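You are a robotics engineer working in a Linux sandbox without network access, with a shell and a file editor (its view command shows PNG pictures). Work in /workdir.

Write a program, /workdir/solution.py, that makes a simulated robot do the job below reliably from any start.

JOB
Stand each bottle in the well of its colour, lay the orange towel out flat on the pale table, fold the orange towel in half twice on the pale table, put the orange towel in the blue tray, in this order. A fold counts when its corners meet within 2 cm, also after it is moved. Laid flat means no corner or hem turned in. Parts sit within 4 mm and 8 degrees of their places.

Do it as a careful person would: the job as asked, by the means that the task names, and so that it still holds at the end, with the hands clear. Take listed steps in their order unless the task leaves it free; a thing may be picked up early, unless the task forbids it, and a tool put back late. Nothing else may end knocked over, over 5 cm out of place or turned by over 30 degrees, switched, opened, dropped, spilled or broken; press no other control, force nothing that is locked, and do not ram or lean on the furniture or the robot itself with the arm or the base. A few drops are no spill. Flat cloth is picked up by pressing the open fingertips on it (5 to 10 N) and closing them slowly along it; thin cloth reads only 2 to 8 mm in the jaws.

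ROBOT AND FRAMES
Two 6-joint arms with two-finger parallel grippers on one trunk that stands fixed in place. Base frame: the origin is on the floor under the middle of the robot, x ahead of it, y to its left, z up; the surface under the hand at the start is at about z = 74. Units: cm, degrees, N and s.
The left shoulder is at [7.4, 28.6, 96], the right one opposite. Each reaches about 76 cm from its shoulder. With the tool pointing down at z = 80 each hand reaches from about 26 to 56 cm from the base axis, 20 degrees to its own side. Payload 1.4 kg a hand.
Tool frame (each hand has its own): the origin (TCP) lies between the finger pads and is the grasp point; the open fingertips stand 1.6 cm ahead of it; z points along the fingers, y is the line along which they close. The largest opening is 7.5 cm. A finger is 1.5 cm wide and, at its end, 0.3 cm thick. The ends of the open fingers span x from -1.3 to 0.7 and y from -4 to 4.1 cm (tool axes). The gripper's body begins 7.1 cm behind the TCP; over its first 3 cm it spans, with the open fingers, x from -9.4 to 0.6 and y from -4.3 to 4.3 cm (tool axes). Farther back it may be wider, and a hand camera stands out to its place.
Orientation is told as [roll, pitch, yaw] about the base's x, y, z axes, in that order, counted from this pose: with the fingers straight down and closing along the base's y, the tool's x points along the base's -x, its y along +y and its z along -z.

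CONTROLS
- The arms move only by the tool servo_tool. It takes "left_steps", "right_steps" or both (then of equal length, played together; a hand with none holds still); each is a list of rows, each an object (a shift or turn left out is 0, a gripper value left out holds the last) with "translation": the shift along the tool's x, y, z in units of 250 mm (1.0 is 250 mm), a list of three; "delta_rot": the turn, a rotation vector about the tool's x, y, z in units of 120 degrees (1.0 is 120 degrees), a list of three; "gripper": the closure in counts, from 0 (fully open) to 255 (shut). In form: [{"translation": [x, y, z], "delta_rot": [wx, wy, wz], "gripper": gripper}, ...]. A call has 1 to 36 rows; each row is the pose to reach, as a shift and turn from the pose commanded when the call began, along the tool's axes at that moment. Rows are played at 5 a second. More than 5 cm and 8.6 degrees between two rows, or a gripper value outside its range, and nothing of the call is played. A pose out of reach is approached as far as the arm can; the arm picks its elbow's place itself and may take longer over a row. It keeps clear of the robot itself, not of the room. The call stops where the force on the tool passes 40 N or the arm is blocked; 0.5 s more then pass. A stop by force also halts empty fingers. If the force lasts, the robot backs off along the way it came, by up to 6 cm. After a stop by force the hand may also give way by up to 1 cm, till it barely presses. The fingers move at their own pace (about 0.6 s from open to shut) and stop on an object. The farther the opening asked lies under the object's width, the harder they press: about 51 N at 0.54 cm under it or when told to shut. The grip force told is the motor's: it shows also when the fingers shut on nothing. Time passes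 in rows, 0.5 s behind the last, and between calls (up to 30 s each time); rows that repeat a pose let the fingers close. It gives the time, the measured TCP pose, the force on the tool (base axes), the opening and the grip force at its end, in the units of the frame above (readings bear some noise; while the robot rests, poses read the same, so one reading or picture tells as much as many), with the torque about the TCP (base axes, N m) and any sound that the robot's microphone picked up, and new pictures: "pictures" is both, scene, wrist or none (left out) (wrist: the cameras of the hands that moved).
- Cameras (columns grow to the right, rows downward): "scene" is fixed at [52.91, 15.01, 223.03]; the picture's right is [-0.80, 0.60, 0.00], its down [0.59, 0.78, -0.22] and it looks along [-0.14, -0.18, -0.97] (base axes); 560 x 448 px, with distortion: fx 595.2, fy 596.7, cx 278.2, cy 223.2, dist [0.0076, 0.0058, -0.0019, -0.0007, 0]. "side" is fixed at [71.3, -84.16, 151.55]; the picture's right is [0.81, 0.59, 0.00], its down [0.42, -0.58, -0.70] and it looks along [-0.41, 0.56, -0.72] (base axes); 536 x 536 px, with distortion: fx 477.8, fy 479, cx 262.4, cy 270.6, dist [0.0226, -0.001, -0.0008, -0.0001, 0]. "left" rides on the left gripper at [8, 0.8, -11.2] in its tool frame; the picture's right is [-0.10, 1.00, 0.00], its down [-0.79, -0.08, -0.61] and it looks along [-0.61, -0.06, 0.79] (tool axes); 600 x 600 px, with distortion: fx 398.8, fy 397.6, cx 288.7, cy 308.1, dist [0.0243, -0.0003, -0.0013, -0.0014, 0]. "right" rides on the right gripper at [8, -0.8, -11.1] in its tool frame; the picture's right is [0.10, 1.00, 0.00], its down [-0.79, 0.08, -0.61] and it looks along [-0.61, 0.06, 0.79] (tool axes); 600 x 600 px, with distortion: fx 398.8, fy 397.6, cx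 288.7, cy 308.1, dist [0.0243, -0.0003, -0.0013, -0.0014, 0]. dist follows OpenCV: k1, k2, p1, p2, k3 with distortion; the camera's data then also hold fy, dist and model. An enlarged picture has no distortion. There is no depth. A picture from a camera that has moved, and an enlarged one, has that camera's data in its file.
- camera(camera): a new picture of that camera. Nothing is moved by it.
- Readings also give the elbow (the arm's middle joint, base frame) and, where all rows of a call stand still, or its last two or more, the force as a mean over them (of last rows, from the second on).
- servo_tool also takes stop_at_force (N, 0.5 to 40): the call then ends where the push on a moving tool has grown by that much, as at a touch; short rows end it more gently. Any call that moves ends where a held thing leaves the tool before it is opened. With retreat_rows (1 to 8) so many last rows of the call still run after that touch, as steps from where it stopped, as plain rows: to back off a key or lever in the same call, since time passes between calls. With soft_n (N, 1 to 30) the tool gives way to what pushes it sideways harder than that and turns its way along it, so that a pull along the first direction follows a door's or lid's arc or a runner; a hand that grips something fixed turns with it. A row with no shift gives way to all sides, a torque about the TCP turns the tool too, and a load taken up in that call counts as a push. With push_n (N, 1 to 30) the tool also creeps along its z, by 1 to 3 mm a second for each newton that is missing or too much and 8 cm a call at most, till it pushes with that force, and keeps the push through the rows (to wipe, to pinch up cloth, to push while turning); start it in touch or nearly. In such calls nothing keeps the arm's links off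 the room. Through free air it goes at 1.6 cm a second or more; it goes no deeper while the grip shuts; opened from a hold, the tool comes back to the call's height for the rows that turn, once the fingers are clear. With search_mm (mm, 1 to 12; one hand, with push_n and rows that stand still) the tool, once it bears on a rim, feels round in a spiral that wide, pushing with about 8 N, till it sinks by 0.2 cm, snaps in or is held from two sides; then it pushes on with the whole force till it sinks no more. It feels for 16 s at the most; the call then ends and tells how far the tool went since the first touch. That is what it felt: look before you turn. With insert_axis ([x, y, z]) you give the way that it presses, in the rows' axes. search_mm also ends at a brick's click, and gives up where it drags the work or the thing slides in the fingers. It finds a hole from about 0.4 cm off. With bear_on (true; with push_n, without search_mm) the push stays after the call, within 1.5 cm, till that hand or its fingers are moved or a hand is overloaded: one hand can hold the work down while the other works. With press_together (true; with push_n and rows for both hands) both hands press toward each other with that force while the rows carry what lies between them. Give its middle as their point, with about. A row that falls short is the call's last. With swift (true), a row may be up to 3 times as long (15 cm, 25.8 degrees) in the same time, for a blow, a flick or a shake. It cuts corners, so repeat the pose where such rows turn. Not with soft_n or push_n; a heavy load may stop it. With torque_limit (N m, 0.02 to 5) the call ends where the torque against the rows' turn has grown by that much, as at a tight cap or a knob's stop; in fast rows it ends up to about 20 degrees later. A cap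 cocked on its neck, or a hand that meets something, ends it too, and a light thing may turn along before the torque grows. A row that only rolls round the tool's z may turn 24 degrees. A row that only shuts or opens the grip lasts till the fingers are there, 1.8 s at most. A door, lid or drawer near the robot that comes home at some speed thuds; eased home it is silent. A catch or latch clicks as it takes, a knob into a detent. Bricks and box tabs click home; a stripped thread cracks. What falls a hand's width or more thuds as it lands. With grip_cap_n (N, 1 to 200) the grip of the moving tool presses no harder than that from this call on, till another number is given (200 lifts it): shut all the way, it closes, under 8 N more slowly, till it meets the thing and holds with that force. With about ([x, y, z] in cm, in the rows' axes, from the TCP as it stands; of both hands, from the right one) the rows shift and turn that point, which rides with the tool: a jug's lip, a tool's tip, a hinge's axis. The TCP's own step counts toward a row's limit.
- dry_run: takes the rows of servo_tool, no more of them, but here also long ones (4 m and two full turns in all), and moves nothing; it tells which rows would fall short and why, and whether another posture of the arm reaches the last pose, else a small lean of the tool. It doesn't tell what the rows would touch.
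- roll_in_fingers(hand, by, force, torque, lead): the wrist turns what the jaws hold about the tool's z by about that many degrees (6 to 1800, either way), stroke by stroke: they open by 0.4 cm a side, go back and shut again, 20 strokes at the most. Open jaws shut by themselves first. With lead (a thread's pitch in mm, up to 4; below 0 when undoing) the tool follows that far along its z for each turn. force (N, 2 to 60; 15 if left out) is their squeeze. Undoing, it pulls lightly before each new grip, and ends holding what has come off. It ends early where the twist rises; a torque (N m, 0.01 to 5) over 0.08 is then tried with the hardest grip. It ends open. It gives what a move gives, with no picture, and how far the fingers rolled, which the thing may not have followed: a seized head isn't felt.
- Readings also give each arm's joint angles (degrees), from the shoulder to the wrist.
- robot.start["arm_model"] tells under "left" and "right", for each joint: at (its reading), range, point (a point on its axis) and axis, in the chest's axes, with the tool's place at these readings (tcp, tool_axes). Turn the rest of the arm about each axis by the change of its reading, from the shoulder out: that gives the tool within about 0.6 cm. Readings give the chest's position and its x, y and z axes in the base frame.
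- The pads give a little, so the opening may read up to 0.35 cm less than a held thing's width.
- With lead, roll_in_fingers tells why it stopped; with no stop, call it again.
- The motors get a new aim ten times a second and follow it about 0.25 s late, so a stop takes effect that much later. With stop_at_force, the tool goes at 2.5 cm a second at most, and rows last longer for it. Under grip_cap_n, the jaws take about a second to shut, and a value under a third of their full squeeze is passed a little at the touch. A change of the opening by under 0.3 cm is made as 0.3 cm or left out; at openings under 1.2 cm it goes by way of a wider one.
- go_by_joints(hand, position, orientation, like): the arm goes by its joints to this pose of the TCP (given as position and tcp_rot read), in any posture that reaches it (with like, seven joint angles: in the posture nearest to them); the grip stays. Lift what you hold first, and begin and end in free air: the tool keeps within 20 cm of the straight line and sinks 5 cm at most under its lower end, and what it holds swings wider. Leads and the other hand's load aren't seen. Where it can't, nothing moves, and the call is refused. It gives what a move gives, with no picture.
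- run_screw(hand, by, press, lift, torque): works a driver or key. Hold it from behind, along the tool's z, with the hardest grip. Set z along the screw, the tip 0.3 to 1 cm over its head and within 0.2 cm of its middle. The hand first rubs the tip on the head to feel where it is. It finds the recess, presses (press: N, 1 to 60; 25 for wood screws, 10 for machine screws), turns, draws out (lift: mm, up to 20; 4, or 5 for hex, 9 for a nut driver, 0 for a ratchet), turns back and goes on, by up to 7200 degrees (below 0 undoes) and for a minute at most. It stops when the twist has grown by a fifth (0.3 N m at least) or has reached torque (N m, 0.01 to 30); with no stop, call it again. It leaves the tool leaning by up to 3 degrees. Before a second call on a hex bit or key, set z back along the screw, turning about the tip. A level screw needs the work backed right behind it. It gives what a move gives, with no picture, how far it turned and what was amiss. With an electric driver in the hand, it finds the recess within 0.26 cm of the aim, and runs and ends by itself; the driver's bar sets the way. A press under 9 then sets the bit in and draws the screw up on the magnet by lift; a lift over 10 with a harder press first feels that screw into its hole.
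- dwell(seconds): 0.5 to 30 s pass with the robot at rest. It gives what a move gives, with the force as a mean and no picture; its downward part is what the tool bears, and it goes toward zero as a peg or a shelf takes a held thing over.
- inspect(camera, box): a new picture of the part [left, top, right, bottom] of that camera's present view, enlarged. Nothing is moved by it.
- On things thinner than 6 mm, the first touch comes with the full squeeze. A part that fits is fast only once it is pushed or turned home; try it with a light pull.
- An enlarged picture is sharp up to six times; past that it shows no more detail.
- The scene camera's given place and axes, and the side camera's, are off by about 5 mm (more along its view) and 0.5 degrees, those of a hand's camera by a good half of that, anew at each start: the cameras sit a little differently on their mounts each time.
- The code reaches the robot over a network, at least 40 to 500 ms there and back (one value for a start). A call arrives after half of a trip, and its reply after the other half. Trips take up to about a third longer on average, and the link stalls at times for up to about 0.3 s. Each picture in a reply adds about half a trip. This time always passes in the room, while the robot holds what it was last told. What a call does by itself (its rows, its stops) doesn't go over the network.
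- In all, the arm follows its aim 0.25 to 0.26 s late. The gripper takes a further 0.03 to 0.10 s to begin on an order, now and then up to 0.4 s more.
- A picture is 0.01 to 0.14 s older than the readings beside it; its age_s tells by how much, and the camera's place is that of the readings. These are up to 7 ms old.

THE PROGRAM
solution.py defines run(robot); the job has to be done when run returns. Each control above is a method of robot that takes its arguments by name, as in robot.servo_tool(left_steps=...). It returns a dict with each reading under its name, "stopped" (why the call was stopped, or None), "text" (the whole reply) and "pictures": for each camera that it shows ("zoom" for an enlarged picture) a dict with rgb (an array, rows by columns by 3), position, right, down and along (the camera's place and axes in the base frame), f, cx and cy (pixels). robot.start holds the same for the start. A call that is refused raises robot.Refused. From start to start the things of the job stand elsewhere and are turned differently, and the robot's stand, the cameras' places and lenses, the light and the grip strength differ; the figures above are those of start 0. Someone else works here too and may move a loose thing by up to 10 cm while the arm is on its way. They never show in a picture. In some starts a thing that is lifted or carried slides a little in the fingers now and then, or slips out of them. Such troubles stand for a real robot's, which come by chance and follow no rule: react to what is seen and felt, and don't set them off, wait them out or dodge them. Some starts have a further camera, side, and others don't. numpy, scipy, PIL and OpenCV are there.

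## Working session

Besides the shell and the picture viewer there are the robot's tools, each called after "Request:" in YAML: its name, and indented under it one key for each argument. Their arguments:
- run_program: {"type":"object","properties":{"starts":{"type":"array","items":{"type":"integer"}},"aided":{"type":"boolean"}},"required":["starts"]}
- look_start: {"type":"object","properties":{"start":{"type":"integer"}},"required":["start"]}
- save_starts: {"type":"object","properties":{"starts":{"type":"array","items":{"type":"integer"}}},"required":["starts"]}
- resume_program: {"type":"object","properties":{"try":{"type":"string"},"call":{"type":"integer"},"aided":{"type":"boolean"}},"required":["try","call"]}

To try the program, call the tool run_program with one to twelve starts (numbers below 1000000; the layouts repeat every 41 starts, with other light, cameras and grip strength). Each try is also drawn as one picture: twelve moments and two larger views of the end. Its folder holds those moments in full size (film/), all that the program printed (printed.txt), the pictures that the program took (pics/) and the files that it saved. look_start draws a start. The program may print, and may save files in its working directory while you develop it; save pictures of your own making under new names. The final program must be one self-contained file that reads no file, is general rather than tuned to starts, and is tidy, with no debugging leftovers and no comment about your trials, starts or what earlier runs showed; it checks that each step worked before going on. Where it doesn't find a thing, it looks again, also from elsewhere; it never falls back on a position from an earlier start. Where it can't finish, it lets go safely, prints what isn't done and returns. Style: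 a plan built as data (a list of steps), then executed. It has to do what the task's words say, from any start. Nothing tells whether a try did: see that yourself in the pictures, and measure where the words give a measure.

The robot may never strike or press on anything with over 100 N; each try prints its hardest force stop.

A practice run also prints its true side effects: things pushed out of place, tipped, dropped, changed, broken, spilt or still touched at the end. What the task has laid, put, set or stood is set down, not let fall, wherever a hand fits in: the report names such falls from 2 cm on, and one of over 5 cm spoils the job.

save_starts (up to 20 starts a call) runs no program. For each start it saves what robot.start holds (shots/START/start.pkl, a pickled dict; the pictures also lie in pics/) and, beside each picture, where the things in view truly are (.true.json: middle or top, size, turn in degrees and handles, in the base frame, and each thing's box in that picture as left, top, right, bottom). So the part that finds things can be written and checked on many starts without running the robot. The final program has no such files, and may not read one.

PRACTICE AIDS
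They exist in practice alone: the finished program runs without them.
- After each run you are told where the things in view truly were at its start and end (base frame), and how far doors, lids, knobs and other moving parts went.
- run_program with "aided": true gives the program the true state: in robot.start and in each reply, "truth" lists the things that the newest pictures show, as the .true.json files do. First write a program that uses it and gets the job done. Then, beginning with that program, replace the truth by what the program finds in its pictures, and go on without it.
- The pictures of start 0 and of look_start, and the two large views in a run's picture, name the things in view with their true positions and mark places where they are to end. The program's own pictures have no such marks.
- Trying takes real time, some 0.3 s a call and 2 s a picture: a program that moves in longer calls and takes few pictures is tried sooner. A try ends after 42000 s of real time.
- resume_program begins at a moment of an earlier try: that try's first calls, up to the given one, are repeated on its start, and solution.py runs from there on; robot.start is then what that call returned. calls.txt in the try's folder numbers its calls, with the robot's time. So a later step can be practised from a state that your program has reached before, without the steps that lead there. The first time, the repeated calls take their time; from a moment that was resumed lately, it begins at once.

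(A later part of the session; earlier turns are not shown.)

Request:
run_program:
  starts: [71,73,129,130,131,132,133,134,135,136,137,138]
  aided: false

```text
start 71: the program ran to its end; ended at 633 s after 351 calls; force stops 0; side effects: none; picture: runs/094_start71/film.png
truly, at the start (base frame, cm): white bottle holder middle [43.6, 31.9, 76.3], turned -91.0 degrees; green treatment bottle middle [37.7, 25.0, 78.9], turned -158.0 degrees; blue treatment bottle middle [37.1, 29.7, 78.9], turned 90.0 degrees; yellow treatment bottle middle [24.5, 35.2, 75.4], turned 90.0 degrees; purple treatment bottle middle [34.6, 35.9, 78.9], turned 4.0 degrees; red treatment bottle middle [23.3, 20.5, 75.4], turned -86.0 degrees; orange towel middle [37.5, -4.7, 76.2], its own corners [[47.3, -6.5, 74.3], [41.9, 3.9, 74.3], [36.2, 9.0, 74.3], [24.4, -11.6, 74.5]], 30% lying open; pale table top [55.0, -19.2, 74.0], turned 90.0 degrees; towel tray top [41.9, -38.1, 74.4], turned -82.0 degrees; small project board middle [38.6, 32.0, 74.4], turned -91.0 degrees; blue tray middle [41.9, -38.1, 75.7], turned -82.0 degrees
truly, at the end (base frame, cm): white bottle holder middle [43.7, 31.9, 76.3], turned -91.0 degrees; green treatment bottle middle [43.9, 41.3, 79.4], turned -115.0 degrees; blue treatment bottle middle [43.7, 36.7, 79.4], turned 103.0 degrees; yellow treatment bottle middle [43.7, 31.8, 79.4], turned -14.0 degrees; purple treatment bottle middle [43.8, 27.2, 79.4], turned 3.0 degrees; red treatment bottle middle [43.6, 22.1, 79.4], turned 104.0 degrees; orange towel middle [41.4, -34.8, 75.6], its own corners [[55.2, -28.1, 74.7], [26.6, -32.8, 74.7], [27.0, -32.0, 75.1], [55.4, -28.0, 75.3]], 26% lying open; pale table top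 [55.0, -19.2, 74.0], turned 90.0 degrees; towel tray top [41.2, -38.0, 74.4], turned -83.0 degrees; blue tray middle [41.2, -38.0, 75.7], turned -83.0 degrees; folded teal t-shirt middle [37.9, -81.9, 76.9], turned -89.0 degrees; folded teal t-shirt middle [39.6, -81.4, 74.9], turned -91.0 degrees; small project board middle [38.7, 32.0, 74.4], turned -91.0 degrees; cream laundry basket middle [79.0, -78.5, 78.5], turned 90.0 degrees; teal t-shirt middle [79.4, -80.8, 78.6], its own corners (two of the hem, then the upper outer ends) [[91.2, -80.5, 74.7], [78.3, -82.6, 74.5], [88.0, -67.8, 74.6], [87.2, -87.2, 74.5]], the middle of its top edge [67.8, -77.7, 74.7], 13% lying open
The job is done.

start 73: the program ran to its end; ended at 431 s after 249 calls; force stops 0; side effects: none; picture: runs/094_start73/film.png
truly, at the start (base frame, cm): white bottle holder middle [38.7, 16.3, 76.3], turned -82.0 degrees; green treatment bottle middle [46.1, 28.5, 78.9], turned 21.0 degrees; blue treatment bottle middle [32.4, 32.0, 78.9], turned -49.0 degrees; yellow treatment bottle middle [33.0, 8.4, 78.9], turned -166.0 degrees; purple treatment bottle middle [42.2, 34.1, 78.9], turned -151.0 degrees; red treatment bottle middle [27.2, 32.9, 78.9], turned 2.0 degrees; orange towel middle [45.2, -11.6, 76.2], its own corners [[54.6, -12.6, 74.3], [48.8, -2.2, 74.3], [41.6, 1.3, 74.5], [34.5, -22.4, 74.4]], 29% lying open; pale table top [55.0, -29.2, 74.0], turned 90.0 degrees; towel tray top [39.7, -57.1, 74.4], turned -95.0 degrees; small project board middle [37.9, 21.4, 74.4], turned -83.0 degrees; blue tray middle [39.7, -57.1, 75.7], turned -95.0 degrees
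truly, at the end (base frame, cm): white bottle holder middle [38.7, 16.3, 76.3], turned -82.0 degrees; green treatment bottle middle [37.4, 25.7, 79.4], turned 15.0 degrees; blue treatment bottle middle [38.0, 21.0, 79.4], turned -69.0 degrees; yellow treatment bottle middle [38.8, 16.4, 79.4], turned -112.0 degrees; purple treatment bottle middle [39.4, 11.7, 79.4], turned 174.0 degrees; red treatment bottle middle [39.9, 6.9, 79.4], turned -35.0 degrees; orange towel middle [39.4, -54.5, 75.6], its own corners [[54.4, -51.2, 75.3], [25.7, -48.0, 75.3], [25.5, -47.9, 74.7], [54.5, -50.2, 74.7]], 27% lying open; pale table top [55.0, -29.2, 74.0], turned 90.0 degrees; towel tray top [39.0, -56.6, 74.4], turned -97.0 degrees; blue tray middle [39.0, -56.6, 75.7], turned -97.0 degrees; small project board middle [37.9, 21.4, 74.4], turned -83.0 degrees
The job is done.

start 129: the program ran to its end; ended at 656 s after 300 calls; force stops 0; side effects: none; picture: runs/094_start129/film.png
truly, at the start (base frame, cm): white bottle holder middle [46.3, 24.2, 76.3], turned 96.0 degrees; green treatment bottle middle [36.6, 36.8, 78.9], turned 87.0 degrees; blue treatment bottle middle [36.1, 49.4, 75.5], turned 172.0 degrees; yellow treatment bottle middle [35.8, 21.3, 78.9], turned -87.0 degrees; purple treatment bottle middle [44.2, 42.6, 78.9], turned 178.0 degrees; red treatment bottle middle [37.2, 43.8, 78.9], turned -112.0 degrees; orange towel middle [46.3, -8.6, 76.3], its own corners [[55.5, -7.9, 74.3], [47.2, 1.2, 74.3], [38.4, 1.6, 78.1], [38.9, -21.4, 74.4]], 27% lying open; pale table top [55.0, -19.2, 74.0], turned 90.0 degrees; towel tray top [45.7, -39.9, 74.4], turned -110.0 degrees; small project board middle [40.7, 32.0, 74.4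], turned -87.0 degrees; blue tray middle [45.7, -39.9, 75.7], turned -110.0 degrees
truly, at the end (base frame, cm): white bottle holder middle [46.3, 24.2, 76.3], turned 96.0 degrees; green treatment bottle middle [47.5, 14.6, 79.4], turned 64.0 degrees; blue treatment bottle middle [46.6, 19.6, 79.4], turned 82.0 degrees; yellow treatment bottle middle [46.2, 24.2, 79.4], turned -81.0 degrees; purple treatment bottle middle [45.6, 28.9, 79.4], turned 125.0 degrees; red treatment bottle middle [45.2, 33.7, 79.4], turned -119.0 degrees; orange towel middle [46.1, -36.6, 75.7], its own corners [[61.2, -37.0, 75.2], [34.0, -27.0, 75.3], [33.9, -27.6, 74.7], [61.6, -37.4, 74.7]], 27% lying open; pale table top [55.0, -19.2, 74.0], turned 90.0 degrees; towel tray top [44.9, -39.4, 74.4], turned -112.0 degrees; small project board middle [40.7, 32.0, 74.4], turned -87.0 degrees
The job is done.

start 130: the program ran to its end; ended at 501 s after 311 calls; force stops 0; side effects: none; picture: runs/094_start130/film.png
truly, at the start (base frame, cm): white bottle holder middle [42.7, 35.0, 76.3], turned -106.0 degrees; green treatment bottle middle [45.7, 15.0, 78.9], turned -13.0 degrees; blue treatment bottle middle [23.2, 35.1, 75.4], turned -89.0 degrees; yellow treatment bottle middle [23.2, 19.0, 75.4], turned 93.0 degrees; purple treatment bottle middle [34.3, 10.3, 78.9], turned -41.0 degrees; red treatment bottle middle [32.0, 28.0, 78.9], turned -87.0 degrees; orange towel middle [42.6, -12.8, 76.1], its own corners [[52.1, -14.5, 74.3], [46.8, -3.8, 74.3], [40.5, 0.1, 76.6], [30.2, -21.7, 74.5]], 30% lying open; pale table top [55.0, -29.2, 74.0], turned 90.0 degrees; towel tray top [38.4, -48.6, 74.4], turned -89.0 degrees; small project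 board middle [37.8, 23.1, 74.4], turned -87.0 degrees; blue tray middle [38.4, -48.6, 75.7], turned -89.0 degrees
truly, at the end (base frame, cm): white bottle holder middle [42.7, 35.0, 76.3], turned -106.0 degrees; green treatment bottle middle [45.5, 44.2, 79.4], turned 31.0 degrees; blue treatment bottle middle [43.9, 39.5, 79.4], turned -121.0 degrees; yellow treatment bottle middle [42.8, 34.8, 79.4], turned -3.0 degrees; purple treatment bottle middle [41.2, 30.6, 79.4], turned -13.0 degrees; red treatment bottle middle [40.2, 25.9, 79.4], turned -90.0 degrees; orange towel middle [37.4, -45.8, 75.7], its own corners [[51.8, -40.6, 75.3], [23.2, -40.0, 75.2], [23.6, -41.3, 74.7], [52.3, -40.3, 74.7]], 27% lying open; pale table top [55.0, -29.2, 74.0], turned 90.0 degrees; towel tray top [37.5, -47.6, 74.4], turned -91.0 degrees; blue tray middle [37.5, -47.6, 75.7], turned -91.0 degrees; small project board middle [37.8, 23.1, 74.4], turned -87.0 degrees
The job is done.

start 131: the program ran to its end; ended at 638 s after 335 calls; force stops 0; side effects: none; picture: runs/094_start131/film.png
truly, at the start (base frame, cm): white bottle holder middle [43.4, 14.4, 76.3], turned -99.0 degrees; green treatment bottle middle [36.2, 22.9, 78.9], turned 105.0 degrees; blue treatment bottle middle [37.6, 31.4, 78.9], turned -88.0 degrees; yellow treatment bottle middle [29.0, 16.8, 78.9], turned -7.0 degrees; purple treatment bottle middle [23.5, 23.7, 75.4], turned 92.0 degrees; red treatment bottle middle [35.4, 15.6, 78.9], turned -86.0 degrees; orange towel middle [44.4, -10.0, 76.3], its own corners [[53.4, -10.1, 74.3], [48.8, 0.3, 74.3], [39.0, 0.8, 79.1], [34.8, -20.7, 74.4]], 28% lying open; pale table top [55.0, -29.2, 74.0], turned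 90.0 degrees; towel tray top [39.1, -41.8, 74.4], turned -73.0 degrees; small project board middle [37.0, 21.6, 74.4], turned -96.0 degrees; blue tray middle [39.1, -41.8, 75.7], turned -73.0 degrees
truly, at the end (base frame, cm): white bottle holder middle [43.4, 14.4, 76.3], turned -99.0 degrees; green treatment bottle middle [45.1, 23.8, 79.4], turned 111.0 degrees; blue treatment bottle middle [44.3, 19.1, 79.4], turned -99.0 degrees; yellow treatment bottle middle [43.6, 14.4, 79.4], turned -4.0 degrees; purple treatment bottle middle [42.7, 9.5, 79.4], turned -84.0 degrees; red treatment bottle middle [42.0, 4.7, 79.4], turned -171.0 degrees; orange towel middle [37.8, -39.5, 75.7], its own corners [[49.9, -31.6, 74.7], [22.7, -39.3, 75.4], [22.9, -38.1, 75.2], [51.1, -30.8, 75.1]], 27% lying open; pale table top [55.0, -29.2, 74.0], turned 90.0 degrees; towel tray top [38.3, -42.0, 74.4], turned -75.0 degrees; blue tray middle [38.3, -42.0, 75.7], turned -75.0 degrees; small project board middle [37.0, 21.6, 74.4], turned -96.0 degrees
The job is done.

start 132: the program ran to its end; ended at 2857 s after 1256 calls; force stops 0; side effects: none; picture: runs/094_start132/film.png
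truly, at the start (base frame, cm): white bottle holder middle [39.9, 16.7, 76.3], turned -88.0 degrees; green treatment bottle middle [29.6, 11.1, 78.9], turned -88.0 degrees; blue treatment bottle middle [25.7, 20.1, 78.9], turned -21.0 degrees; yellow treatment bottle middle [30.8, 3.9, 78.9], turned 156.0 degrees; purple treatment bottle middle [31.0, 19.9, 78.9], turned 99.0 degrees; red treatment bottle middle [20.6, 8.6, 75.4], turned 91.0 degrees; orange towel middle [32.2, -23.2, 76.2], its own corners [[41.1, -23.7, 74.3], [34.7, -13.2, 74.3], [26.4, -10.9, 77.2], [22.1, -33.0, 74.3]], 29% lying open; pale table top [50.0, -34.3, 74.0], turned 90.0 degrees; towel tray top [37.1, -58.0, 74.4], turned -65.0 degrees; small project board middle [34.9, 16.5, 74.4], turned -88.0 degrees; blue tray middle [37.1, -58.0, 75.7], turned -65.0 degrees
truly, at the end (base frame, cm): white bottle holder middle [39.9, 16.6, 76.3], turned -88.0 degrees; green treatment bottle middle [39.7, 26.2, 79.4], turned -55.0 degrees; blue treatment bottle middle [39.6, 21.5, 79.4], turned -5.0 degrees; yellow treatment bottle middle [40.1, 16.5, 79.4], turned -127.0 degrees; purple treatment bottle middle [40.1, 11.7, 79.4], turned 101.0 degrees; red treatment bottle middle [40.1, 7.1, 79.4], turned 92.0 degrees; orange towel middle [56.9, -23.3, 75.0], its own corners [[37.4, -14.9, 74.3], [46.5, -39.4, 78.0], [56.0, -32.2, 75.0], [61.3, -4.8, 76.1]], 56% lying open; pale table top [50.0, -34.3, 74.0], turned 90.0 degrees; towel tray top [37.1, -58.0, 74.4], turned -65.0 degrees; small project board middle [34.9, 16.5, 74.4], turned -88.0 degrees; blue tray middle [37.1, -58.0, 75.7], turned -65.0 degrees
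stand each bottle in its well: the bottle holder is not in sight
lay the towel out flat: a pinch missed the cloth, or a layer of it
lay the towel out flat: no tip of the towel is in reach
lay the towel out flat: no tip of the towel is in reach
lay the towel out flat: no tip of the towel is in reach
lay the towel out flat: a pinch missed the cloth, or a layer of it
lay the towel out flat: no tip of the towel is in reach
lay the towel out flat: a pinch missed the cloth, or a layer of it
lay the towel out flat: no tip of the towel is in reach
lay the towel out flat: a pinch missed the cloth, or a layer of it
lay the towel out flat: stopped in row 19 (left hand): the held thing left the tool; the commanded pose is now the measured one
lay the towel out flat: no tip of the towel is in reach
lay the towel out flat: a pinch missed the cloth, or a layer of it
lay the towel out flat: the hanging towel's end is out of reach
lay the towel out flat: the hanging towel's end is out of reach
lay the towel out flat: no tip of the towel is in reach
lay the towel out flat: no tip of the towel is in reach
lay the towel out flat: no tip of the towel is in reach
lay the towel out flat: no tip of the towel is in reach
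lay the towel out flat: no tip of the towel is in reach
lay the towel out flat: no tip of the towel is in reach
Not done: lay the towel out flat; fold the towel in half; fold the towel in half again; put the towel in the tray; leave the towel in the tray with its corners within 2 cm

start 133: the program ran to its end; ended at 708 s after 349 calls; force stops 0; side effects: none; picture: runs/094_start133/film.png
truly, at the start (base frame, cm): white bottle holder middle [45.3, 24.2, 76.3], turned -90.0 degrees; green treatment bottle middle [37.9, 16.4, 78.9], turned -61.0 degrees; blue treatment bottle middle [33.8, 26.9, 78.9], turned -10.0 degrees; yellow treatment bottle middle [26.3, 10.6, 75.5], turned 97.0 degrees; purple treatment bottle middle [26.3, 31.7, 75.4], turned -89.0 degrees; red treatment bottle middle [39.5, 25.5, 78.9], turned -164.0 degrees; orange towel middle [37.0, -18.4, 76.3], its own corners [[46.6, -17.7, 74.3], [39.5, -7.4, 74.3], [29.9, -6.1, 77.4], [27.7, -29.0, 74.5]], 30% lying open; pale table top [55.0, -29.2, 74.0], turned 90.0 degrees; towel tray top [43.9, -53.8, 74.4], turned -79.0 degrees; small project board middle [40.3, 24.2, 74.4], turned -90.0 degrees
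truly, at the end (base frame, cm): white bottle holder middle [45.3, 24.2, 76.3], turned -90.0 degrees; green treatment bottle middle [45.3, 33.7, 79.4], turned -45.0 degrees; blue treatment bottle middle [45.3, 29.0, 79.4], turned 0.0 degrees; yellow treatment bottle middle [45.4, 24.1, 79.4], turned 117.0 degrees; purple treatment bottle middle [45.5, 19.5, 79.4], turned -164.0 degrees; red treatment bottle middle [45.2, 14.5, 79.4], turned -149.0 degrees; orange towel middle [42.9, -50.9, 75.6], its own corners [[56.6, -44.0, 75.3], [27.8, -48.2, 75.4], [28.1, -49.3, 74.7], [56.3, -42.9, 74.7]], 27% lying open; pale table top [55.0, -29.2, 74.0], turned 90.0 degrees; towel tray top [42.8, -53.7, 74.4], turned -81.0 degrees; blue tray middle [42.8, -53.7, 75.7], turned -81.0 degrees
stand each bottle in its well: stopped in row 3 (left hand): the held thing left the tool; the commanded pose is now the measured one
stand each bottle in its well: the left hand missed the purple bottle
stand each bottle in its well: stopped in row 17 (left hand): the held thing left the tool; the commanded pose is now the measured one
The job is done.

start 134: the program ran to its end; ended at 1523 s after 631 calls; force stops 0; side effects: none; picture: runs/094_start134/film.png
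truly, at the start (base frame, cm): white bottle holder middle [42.6, 19.4, 76.3], turned -87.0 degrees; green treatment bottle middle [28.9, 15.6, 78.9], turned -141.0 degrees; blue treatment bottle middle [31.6, 30.8, 78.9], turned 25.0 degrees; yellow treatment bottle middle [32.7, 8.4, 78.9], turned -87.0 degrees; purple treatment bottle middle [36.7, 17.8, 78.9], turned 15.0 degrees; red treatment bottle middle [30.2, 23.9, 78.9], turned 21.0 degrees; orange towel middle [38.7, -17.5, 76.5], its own corners [[47.2, -16.7, 74.3], [39.1, -7.1, 74.3], [38.0, -8.1, 76.3], [30.3, -28.1, 74.3]], 23% lying open; pale table top [55.0, -29.2, 74.0], turned 90.0 degrees; towel tray top [48.2, -51.1, 74.4], turned -78.0 degrees; small project board middle [37.6, 19.1, 74.4], turned -87.0 degrees
truly, at the end (base frame, cm): white bottle holder middle [42.6, 19.4, 76.3], turned -87.0 degrees; green treatment bottle middle [42.2, 28.9, 79.4], turned -109.0 degrees; blue treatment bottle middle [42.4, 24.1, 79.4], turned 15.0 degrees; yellow treatment bottle middle [42.6, 19.4, 79.4], turned 138.0 degrees; purple treatment bottle middle [42.7, 14.4, 79.4], turned 78.0 degrees; red treatment bottle middle [43.3, 9.9, 79.4], turned -7.0 degrees; orange towel middle [47.4, -49.9, 75.6], its own corners [[32.8, -47.1, 75.3], [61.3, -41.6, 75.4], [59.9, -42.6, 74.7], [31.9, -47.7, 74.7]], 27% lying open; pale table top [55.0, -29.2, 74.0], turned 90.0 degrees; towel tray top [47.4, -52.2, 74.4], turned -81.0 degrees; small project board middle [37.6, 19.1, 74.4], turned -87.0 degrees
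stand each bottle in its well: stopped in row 3 (left hand): the held thing left the tool; the commanded pose is now the measured one
lay the towel out flat: no tip of the towel is in reach
The job is done.

start 135: the program ran to its end; ended at 1273 s after 511 calls; force stops 0; side effects: none; picture: runs/094_start135/film.png
truly, at the start (base frame, cm): white bottle holder middle [44.7, 19.0, 76.3], turned -92.0 degrees; green treatment bottle middle [34.0, 14.2, 78.9], turned -92.0 degrees; blue treatment bottle middle [35.8, 36.8, 75.4], turned -174.0 degrees; yellow treatment bottle middle [33.8, 9.0, 78.9], turned -92.0 degrees; purple treatment bottle middle [34.2, 19.4, 78.9], turned -92.0 degrees; red treatment bottle middle [25.9, 32.1, 75.4], turned -93.0 degrees; orange towel middle [43.6, -19.0, 76.2], its own corners [[52.9, -18.7, 74.3], [46.9, -7.7, 74.3], [40.5, -5.7, 74.7], [32.1, -26.5, 74.5]], 29% lying open; pale table top [55.0, -29.2, 74.0], turned 90.0 degrees; towel tray top [37.3, -43.7, 74.4], turned -111.0 degrees; blue tray middle [37.3, -43.7, 75.7], turned -111.0 degrees; small project board middle [39.7, 19.2, 74.4], turned -92.0 degrees
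truly, at the end (base frame, cm): white bottle holder middle [44.7, 19.0, 76.3], turned -92.0 degrees; green treatment bottle middle [45.2, 28.5, 79.4], turned -63.0 degrees; blue treatment bottle middle [44.8, 23.7, 79.4], turned 162.0 degrees; yellow treatment bottle middle [44.6, 19.0, 79.4], turned 25.0 degrees; purple treatment bottle middle [44.5, 14.0, 79.4], turned -92.0 degrees; red treatment bottle middle [44.3, 9.4, 79.4], turned 146.0 degrees; orange towel middle [37.8, -41.0, 75.6], its own corners [[26.6, -30.8, 75.5], [53.2, -42.0, 75.0], [52.2, -41.8, 74.7], [26.5, -30.2, 75.0]], 26% lying open; pale table top [55.0, -29.2, 74.0], turned 90.0 degrees; towel tray top [36.7, -43.1, 74.4], turned -113.0 degrees; blue tray middle [36.7, -43.1, 75.7], turned -113.0 degrees; small project board middle [39.7, 19.2, 74.4], turned -92.0 degrees
lay the towel out flat: the hanging towel's end is out of reach
lay the towel out flat: no tip of the towel is in reach
The job is done.

start 136: the program ran to its end; ended at 817 s after 429 calls; force stops 0; side effects: none; picture: runs/094_start136/film.png
truly, at the start (base frame, cm): white bottle holder middle [43.4, 20.4, 76.3], turned -91.0 degrees; green treatment bottle middle [34.6, 20.2, 78.9], turned -92.0 degrees; blue treatment bottle middle [24.7, 17.2, 75.4], turned 82.0 degrees; yellow treatment bottle middle [37.7, 25.5, 78.9], turned -84.0 degrees; purple treatment bottle middle [23.6, 27.2, 75.4], turned 89.0 degrees; red treatment bottle middle [29.8, 32.6, 78.9], turned 13.0 degrees; orange towel middle [43.4, -13.8, 76.3], its own corners [[53.1, -15.5, 74.3], [47.8, -4.5, 74.3], [40.6, -0.3, 75.6], [30.6, -23.1, 74.5]], 30% lying open; pale table top [55.0, -29.2, 74.0],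 turned 90.0 degrees; towel tray top [39.0, -45.3, 74.4], turned -96.0 degrees; small project board middle [38.4, 20.5, 74.4], turned -91.0 degrees; blue tray middle [39.0, -45.3, 75.7], turned -96.0 degrees
truly, at the end (base frame, cm): white bottle holder middle [43.4, 20.4, 76.3], turned -91.0 degrees; green treatment bottle middle [43.7, 29.9, 79.4], turned -62.0 degrees; blue treatment bottle middle [43.6, 25.2, 79.4], turned -92.0 degrees; yellow treatment bottle middle [43.3, 20.3, 79.4], turned -85.0 degrees; purple treatment bottle middle [43.4, 15.7, 79.4], turned -17.0 degrees; red treatment bottle middle [43.3, 10.8, 79.4], turned -32.0 degrees; orange towel middle [39.5, -42.4, 75.4], its own corners [[54.3, -37.8, 74.7], [25.3, -35.9, 75.2], [25.8, -35.2, 75.6], [54.8, -38.1, 75.1]], 29% lying open; pale table top [55.0, -29.2, 74.0], turned 90.0 degrees; towel tray top [38.6, -45.2, 74.4], turned -97.0 degrees; blue tray middle [38.6, -45.2, 75.7], turned -97.0 degrees; small project board middle [38.4, 20.5, 74.4], turned -91.0 degrees
The job is done.

start 137: the program ran to its end; ended at 1049 s after 482 calls; force stops 0; side effects: none; picture: runs/094_start137/film.png
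truly, at the start (base frame, cm): white bottle holder middle [42.6, 20.3, 76.3], turned -87.0 degrees; green treatment bottle middle [32.3, 14.6, 78.9], turned -87.0 degrees; blue treatment bottle middle [31.6, 30.2, 78.9], turned -87.0 degrees; yellow treatment bottle middle [29.8, 9.0, 78.9], turned 96.0 degrees; purple treatment bottle middle [29.1, 19.8, 78.9], turned 142.0 degrees; red treatment bottle middle [31.8, 25.0, 78.9], turned -87.0 degrees; orange towel middle [45.4, -13.8, 76.1], its own corners [[54.4, -14.0, 74.3], [48.1, -3.2, 74.3], [39.8, -0.7, 77.1], [34.8, -24.2, 74.4]], 29% lying open; pale table top [55.0, -29.2, 74.0], turned 90.0 degrees; towel tray top [36.6, -40.0, 74.4], turned -95.0 degrees; small project board middle [37.6, 20.1, 74.4], turned -87.0 degrees; blue tray middle [36.6, -40.0, 75.7], turned -95.0 degrees
truly, at the end (base frame, cm): white bottle holder middle [42.6, 20.3, 76.3], turned -87.0 degrees; green treatment bottle middle [42.3, 29.9, 79.4], turned -57.0 degrees; blue treatment bottle middle [42.4, 25.0, 79.4], turned 33.0 degrees; yellow treatment bottle middle [42.5, 20.3, 79.4], turned -129.0 degrees; purple treatment bottle middle [42.9, 15.4, 79.4], turned 143.0 degrees; red treatment bottle middle [43.2, 10.8, 79.4], turned -101.0 degrees; orange towel middle [37.1, -37.5, 75.6], its own corners [[51.5, -32.7, 74.7], [22.6, -32.7, 75.0], [23.2, -31.6, 75.4], [52.2, -33.6, 75.2]], 26% lying open; pale table top [55.0, -29.2, 74.0], turned 90.0 degrees; towel tray top [36.5, -39.9, 74.4], turned -96.0 degrees; blue tray middle [36.5, -39.9, 75.7], turned -96.0 degrees; small project board middle [37.6, 20.1, 74.4], turned -87.0 degrees
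stand each bottle in its well: stopped in row 3 (left hand): the held thing left the tool; the commanded pose is now the measured one
lay the towel out flat: the towel's corners are out of reach
The job is done.

start 138: the program ran to its end; ended at 930 s after 476 calls; force stops 0; side effects: none; picture: runs/094_start138/film.png
truly, at the start (base frame, cm): white bottle holder middle [42.6, 35.0, 76.3], turned 80.0 degrees; green treatment bottle middle [35.0, 17.7, 78.9], turned -83.0 degrees; blue treatment bottle middle [31.8, 39.8, 75.4], turned -173.0 degrees; yellow treatment bottle middle [45.4, 19.6, 78.9], turned 87.0 degrees; purple treatment bottle middle [34.4, 22.9, 78.9], turned -83.0 degrees; red treatment bottle middle [25.7, 13.6, 75.5], turned -94.0 degrees; orange towel middle [39.9, -19.7, 76.3], its own corners [[49.3, -20.0, 74.3], [44.0, -9.4, 74.3], [34.4, -6.0, 74.3], [31.1, -30.8, 74.4]], 29% lying open; pale table top [55.0, -29.2, 74.0], turned 90.0 degrees; towel tray top [34.3, -48.1, 74.4], turned -88.0 degrees; small project board middle [39.8, 23.5, 74.4], turned -83.0 degrees; blue tray middle [34.3, -48.1, 75.7], turned -88.0 degrees
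truly, at the end (base frame, cm): white bottle holder middle [42.6, 35.0, 76.3], turned 80.0 degrees; green treatment bottle middle [40.8, 25.5, 79.4], turned -61.0 degrees; blue treatment bottle middle [41.7, 30.3, 79.4], turned -130.0 degrees; yellow treatment bottle middle [42.6, 34.9, 79.4], turned 93.0 degrees; purple treatment bottle middle [43.4, 39.9, 79.4], turned 162.0 degrees; red treatment bottle middle [44.3, 44.4, 79.4], turned 107.0 degrees; orange towel middle [34.2, -45.5, 75.6], its own corners [[48.6, -39.3, 74.7], [19.3, -41.3, 75.0], [19.6, -41.2, 75.5], [48.4, -39.0, 75.3]], 26% lying open; pale table top [55.0, -29.2, 74.0], turned 90.0 degrees; towel tray top [33.8, -47.9, 74.4], turned -90.0 degrees; blue tray middle [33.8, -47.9, 75.7], turned -90.0 degrees
lay the towel out flat: no tip of the towel is in reach
lay the towel out flat: no tip of the towel is in reach
The job is done.
```

```bash
cd /workdir; ls runs/094_start132/pics/*.png | xargs -n1 basename | sed 's/.png//' | tr '\n' ' '
```

```text
000_left 000_right 000_scene 000_side 003_zoom 004_zoom 005_zoom 006_zoom 009_left 010_right 012_left 013_right 016_left 017_right 019_left 020_right 023_left 024_right 027_scene 028_zoom 029_zoom 032_left 038_left 040_left 048_left 051_left 057_left 060_left 068_left 070_left 077_left 079_left 091_left 094_left 1002_left 1004_left 100_left 1016_zoom 1022_scene 1023_zoom 102_left 1031_right 1033_right 1045_zoom 1059_scene 1060_zoom 1069_left 1071_left 1083_zoom 1089_scene 1090_zoom 1098_right 1100_right 110_left 1112_zoom 1126_scene 1127_zoom 112_left 1136_left 1138_left 1150_zoom 1156_scene 1157_zoom 1165_right 1167_right 1179_zoom 1193_scene 1194_zoom 1203_left 1205_left 1217_zoom 1223_scene 1224_zoom 1232_right 1234_right 1236_right 1249_zoom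 1257_left 1259_left 1261_left 1274_zoom 1284_right 1286_right 1298_zoom 1313_scene 1314_zoom 131_right 149_left 154_left 156_left 164_left 167_zoom 168_zoom 170_left 172_left 176_right 178_right 180_right 184_zoom 185_zoom 186_zoom 187_scene 189_zoom 198_left 200_left 203_left 218_zoom 233_scene 234_zoom 244_left 246_left 260_zoom 266_scene 267_zoom 276_right 278_right 291_zoom 297_scene 298_zoom 308_left 310_left 323_zoom 329_scene 330_zoom 342_scene 343_zoom 352_right 354_right 367_zoom 374_scene 375_zoom 384_left 386_left 389_left 391_left 405_zoom 417_scene 419_scene 420_zoom 421_zoom 423_zoom 432_right 434_right 447_zoom 462_scene 464_zoom 473_left 475_left 488_zoom 494_scene 496_zoom 505_right 507_right 509_right 523_zoom 535_scene 536_zoom 544_left 546_left 548_left 550_left 564_zoom 575_scene 577_scene 578_zoom 579_zoom 580_zoom 589_left 591_left 604_zoom 610_scene 611_zoom 624_scene 625_zoom 634_right 636_right 648_zoom 664_scene 666_zoom 675_left 677_left 679_left 681_left 695_zoom 703_right 705_right 717_zoom 733_scene 734_zoom 743_left 745_left 753_scene 755_zoom 763_right 765_right 767_right 769_right 782_zoom 792_left 794_left 800_scene 801_zoom 809_left 811_left 813_left 826_zoom 835_right 837_right 849_zoom 864_scene 866_zoom 875_left 877_left 889_zoom 895_scene 897_scene 898_zoom 899_zoom 900_zoom 908_right 910_right 912_right 925_zoom 933_left 935_left 948_zoom 954_scene 955_zoom 963_right 965_right 977_zoom 992_scene 993_zoom 
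```

View /workdir/runs/094_start132/film.png

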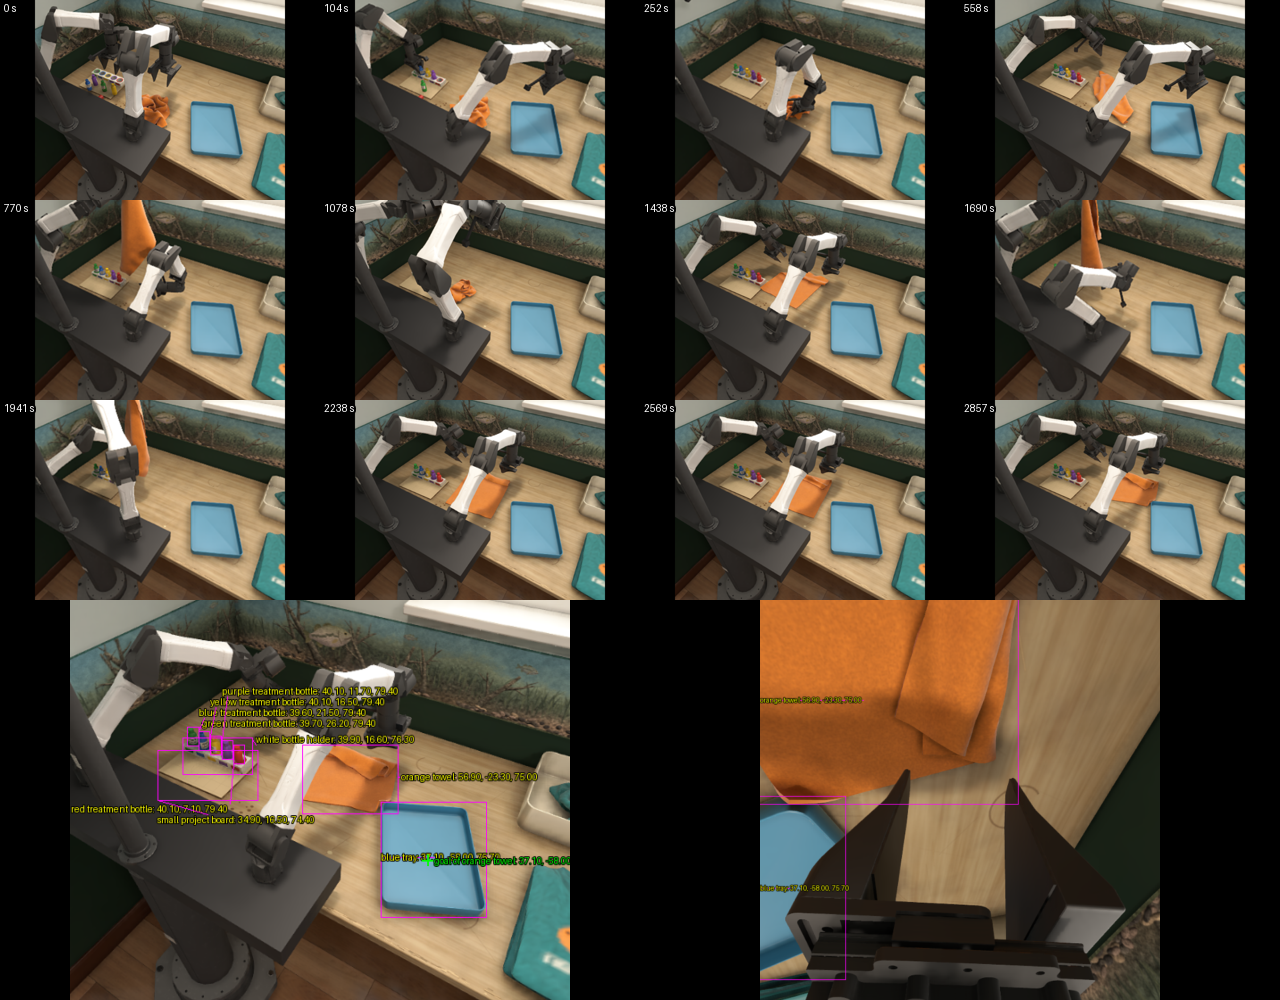

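Request:
save_starts:
  starts: [132,134,135,137,138]

```text
shots/132: start.pkl, pics/000_scene.true.json, pics/000_right.true.json, pics/000_left.true.json, pics/000_side.true.json
shots/134: start.pkl, pics/000_scene.true.json, pics/000_right.true.json, pics/000_left.true.json, pics/000_side.true.json
shots/135: start.pkl, pics/000_scene.true.json, pics/000_right.true.json, pics/000_left.true.json, pics/000_side.true.json
shots/137: start.pkl, pics/000_scene.true.json, pics/000_right.true.json, pics/000_left.true.json, pics/000_side.true.json
shots/138: start.pkl, pics/000_scene.true.json, pics/000_right.true.json, pics/000_left.true.json, pics/000_side.true.json
```

```bash
cd /workdir && python3 dev/m1.py 6 320 094_start132:189,218,234,260,267,291,298,323,330,343,367,375,405,423,447,464,488,496,523,536,564,580,604,611,625,648,666,695,717,734
```

```text
(no output)
```

View /workdir/viz/a.jpg

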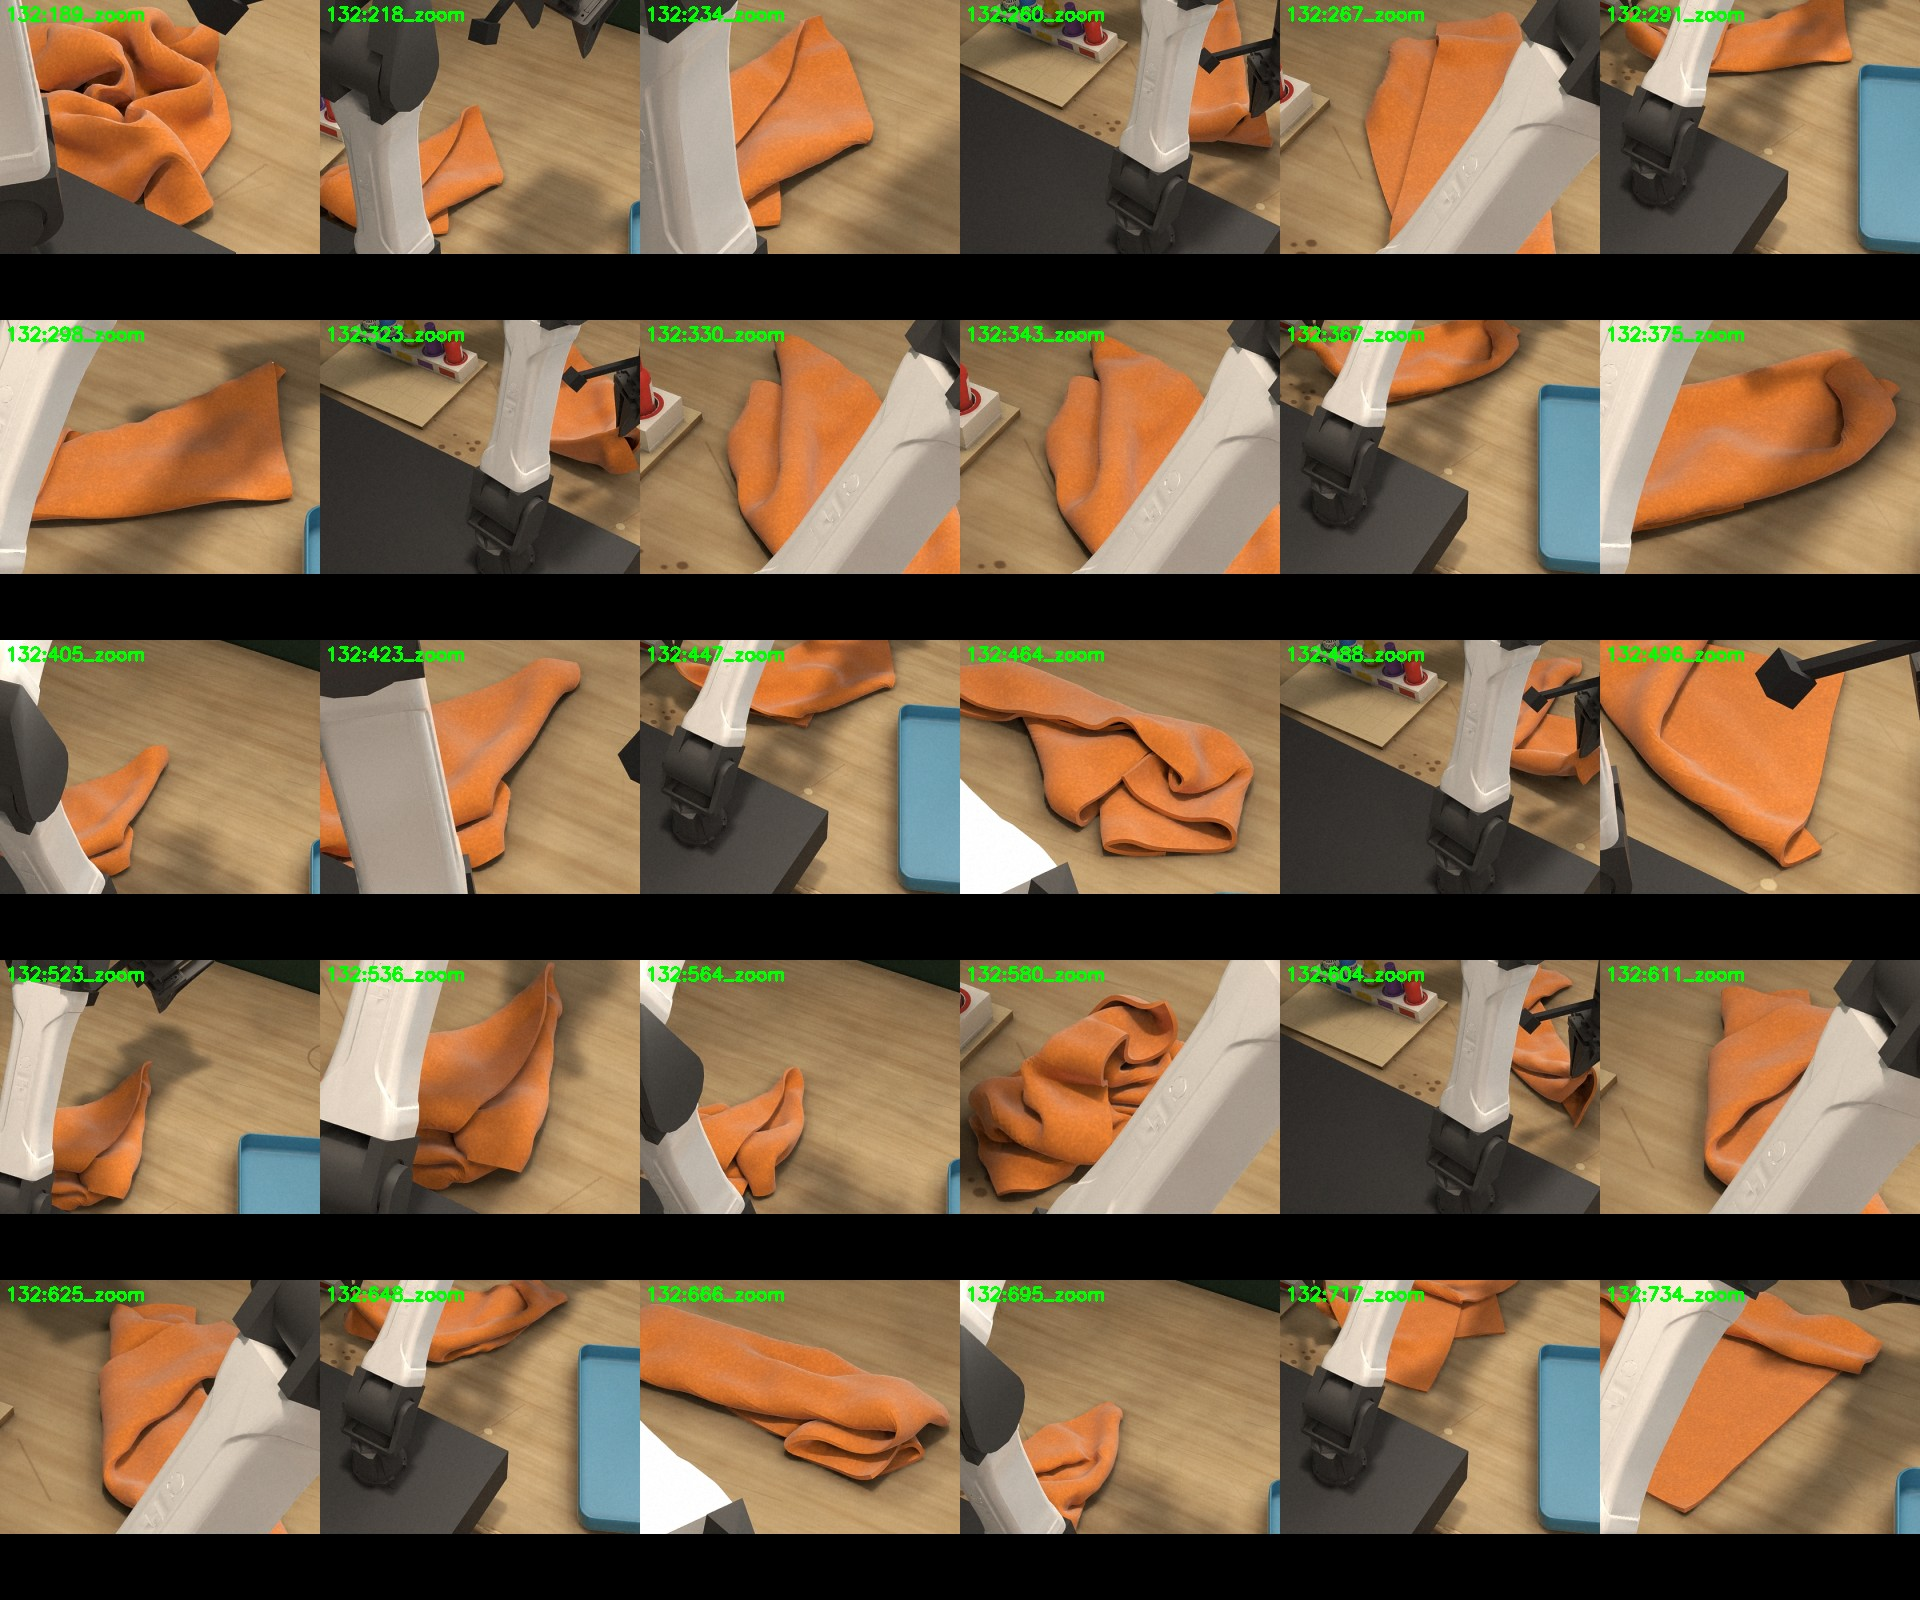

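```bash
cd /workdir && python3 dev/m1.py 6 320 094_start132:755,782,801,826,849,866,889,900,925,948,955,977,993,1016,1023,1045,1060,1083,1090,1112,1127,1150,1157,1179,1194,1217,1224,1249,1274,1298; cat runs/094_start132/pics/000_scene.json; grep -v '#dbg' src/p6_towel_see.py
```

```text
{"position": [-32.85, -66.77, 162.29], "right": [0.519, -0.8548, 0.0], "down": [-0.6067, -0.3684, -0.7044], "along": [0.6021, 0.3656, -0.7098], "f": 456.6, "cx": 278.2, "cy": 223.2, "fy": 457.8, "dist": [0.0076, 0.0058, -0.0019, -0.0007, 0], "model": "radial", "age_s": 0.105}# ---------------------------------------------------------------- seeing the towel

TOWEL_LENGTH, TOWEL_WIDTH, LAYER = 44.8, 29.8, 0.6
# Points of the outline, anticlockwise and a quarter of a cm apart, and which of them are truly
# the towel's edge rather than that of the picture or of an arm.
Outline = namedtuple("Outline", "points sure")
# inward halves the corner; flaw is near 0 where it is square and sharp, with straight sides.
Corner = namedtuple("Corner", "point inward angle flaw")
# Corners and sides run anticlockwise from the near left; ragged is the outline's distance from them.
Sheet = namedtuple("Sheet", "pose corners sides ragged")


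def find_towel(view, hidden, height=LAYER):
    """The towel's outline in a view; hidden tells which points of the table cannot be seen."""
    orange = coloured(view, "orange")
    parts = patches(morph(mask_from_above(view, orange, TABLE), cv2.MORPH_OPEN, 3), 900)
    if not parts:
        raise Trouble("the orange towel is not in sight")
    extent = TABLE.point(np.argwhere(parts[0]))
    grid = Grid(extent.min(0) - 5, extent.max(0) + 5, 0.08)
    mask = morph(mask_from_above(view, orange, grid, TABLE_Z + 0.7 * height), cv2.MORPH_OPEN, 2)
    points = traced(mask, grid)
    beside = points + 0.7 * unit(np.cross(np.roll(points, -2, 0) - np.roll(points, 2, 0), UP))
    on_wood = minimum_filter1d(sample(wooden(view), view.pixel(beside)), 7, mode="wrap") > 0.9
    return Outline(points, view.shows(points, 4) & (on_wood | ~hidden(points)))


def traced(mask, grid):
    contours = cv2.findContours(mask.astype(np.uint8), cv2.RETR_EXTERNAL, cv2.CHAIN_APPROX_NONE)[0]
    if not contours:
        raise Trouble("the orange towel cannot be made out")
    points = smoothed(grid.point(max(contours, key=cv2.contourArea)[:, 0, ::-1]), 2)
    along = np.r_[0, np.cumsum(norm(np.diff(points, axis=0)))]
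    return np.stack([np.interp(np.arange(0, along[-1], 0.25), along, v) for v in points.T], -1)


def sharp_edges(shade, step):
    """How much more a picture changes across a short line than it does round about."""
    offsets, rises = at_height(step * (np.indices((31, 31)).T - 15), 0), []
    for facing in range(0, 180, 12):
        across, along, _ = (offsets @ turn("z", facing)).T
        kernels = (across * np.exp(-(across / width) ** 2 - (along / 0.7) ** 2) for width in (0.13, 0.45))
        fine, broad = (cv2.filter2D(shade, -1, kernel / np.sum(kernel * across)) for kernel in kernels)
        rises.append(np.minimum(abs(fine), (fine - broad) * np.sign(fine)))
    return np.max(rises, axis=0)


def find_top(view, outline, height):
    """The outline of the towel's top layer, whose edges shade the layers under it."""
    grid, z = Grid(outline.points.min(0) - 2, outline.points.max(0) + 2, 0.08), TABLE_Z + height
    cloth = mask_from_above(view, coloured(view, "orange"), grid, z)
    green = view.from_above(view.rgb[..., 1].astype(np.float32), grid, z)
    edges = sharp_edges(np.log(green + 10), grid.step)
    plain = morph(cloth & (edges < 2.4 * np.median(edges[cloth])), cv2.MORPH_ERODE, 3)
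    points = traced(morph((patches(plain) or [plain])[0], cv2.MORPH_DILATE, 6) & cloth, grid)
    return Outline(points, view.shows(points, 4))


def smoothed(loop, sigma):
    return gaussian_filter1d(loop, sigma, axis=0, mode="wrap")


def area_within(points):
    return np.cross(points, np.roll(points, -1, 0))[:, 2].sum() / 2


def find_corners(outline):
    """All places where the outline juts out."""
    loop = smoothed(outline.points, 1.2)
    near, middle, far = (np.array([np.roll(loop, -k, 0), np.roll(loop, k, 0)]) for k in (4, 10, 16))
    sides = unit(far - near)
    angle = (bearing(sides[1]) - bearing(sides[0])) % 360
    bent = norm(np.cross(middle - near, sides)).sum(0)
    blunt = norm(np.cross(outline.points - near, sides)).sum(0)
    flaw = ((angle - 88) / 15) ** 2 + (bent / 0.2) ** 2 + (np.maximum(blunt - 0.25, 0) / 0.3) ** 2
    jut = (bearing(middle[1] - loop) - bearing(middle[0] - loop)) % 360
    peaks = ((jut == minimum_filter1d(jut, 21, mode="wrap")) & (jut < 155)
             & minimum_filter1d(outline.sure, 17, mode="wrap"))
    inward = unit(np.cross(UP, middle[0] - middle[1]))
    return [Corner(outline.points[k], inward[k], angle[k], flaw[k]) for k in np.flatnonzero(peaks)]


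def sight_lowest(view):
    """The line of sight to the lowest point of the hanging towel, if that is in view.

    Seen edge-on against the light, that point is a thin and pale spike.
    """
    pale = morph(coloured(view, "orange", 0.85), cv2.MORPH_OPEN, 1)
    for part in patches(morph(coloured(view, "orange"), cv2.MORPH_OPEN, 3), 1500):
        for _ in range(14):
            part = morph(part, cv2.MORPH_DILATE, 5) & pale
        rays = unit(view.ray(np.argwhere(part)[:, ::-1]))
        if rays[:, 2].max() > 0.4:
            return view.pose.p, unit(rays[rays[:, 2] < rays[:, 2].min() + 0.015].mean(0))
    return None


def crossing(sights, guess):
    """The point nearest to lines of sight, and by how much they miss it; guess settles what they leave open."""
    def misses(point):
        return np.array([np.cross(point - eye, ray) for eye, ray in sights])

    point = least_squares(lambda point: np.append(misses(point), 0.06 * (point - guess)[:2]), guess).x
    return point, norm(misses(point)).max()


def edge_between(left, right):
    """A frame in the middle of an edge, with its y toward the left end."""
    return frame(at_height((left + right) / 2, TABLE_Z), bearing(left - right) - 90)


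def fit_sheet(outline):
    """The four-sided figure that is nearest to an outline."""
    facing = (cv2.minAreaRect(outline.points[:, :2].astype(np.float32))[2] + 45) % 90 - 45
    corners = outline.points[(outline.points @ heading(facing + 135 + 90 * np.arange(4)).T).argmax(0)]
    sides = np.roll(corners, -1, 0) - corners
    inside = np.cross(unit(sides), outline.points[:, None] - corners)[..., 2].min(1)
    facing = bearing(sides[1] - sides[3] + np.cross(UP, sides[0] - sides[2]))
    return Sheet(frame(corners.mean(0), facing), corners, norm(sides), abs(inside).max())


def find_far_edge(outline, near, width):
    """The frame of the edge that stays on the table while the one at near is lifted."""
    points = outline.points[outline.sure]
    points = points[local(near, points)[:, 0] > 12]
    if len(points) < 40:
        raise Trouble("the towel's far edge is not in sight")
    guess = Pose(placed(near, [np.percentile(local(near, points)[:, 0], 85), 0, 0]), near.R)
    points = points[local(guess, points)[:, 0] > -9]
    spread = np.array([5, 2, 0, 0, 0, 8])

    def misses(values):
        seen = local(moved(guess, values * spread), points)
        return np.r_[np.maximum(seen[:, 0], abs(seen[:, 1]) - width / 2) / 0.3, values]

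    return moved(guess, spread * least_squares(misses, np.zeros(6), loss="soft_l1").x)


def corner_reach(points, pose, radius=1.0):
    """How far points reach outward along both axes of a frame, at its far and its near corners."""
    seen = local(pose, points)[:, :2] * np.array([[1, 1], [1, -1], [-1, 1], [-1, -1]])[:, None]
    return np.array([q[norm(q - q[q.sum(1).argmax()]) < radius].max(0) for q in seen])
```

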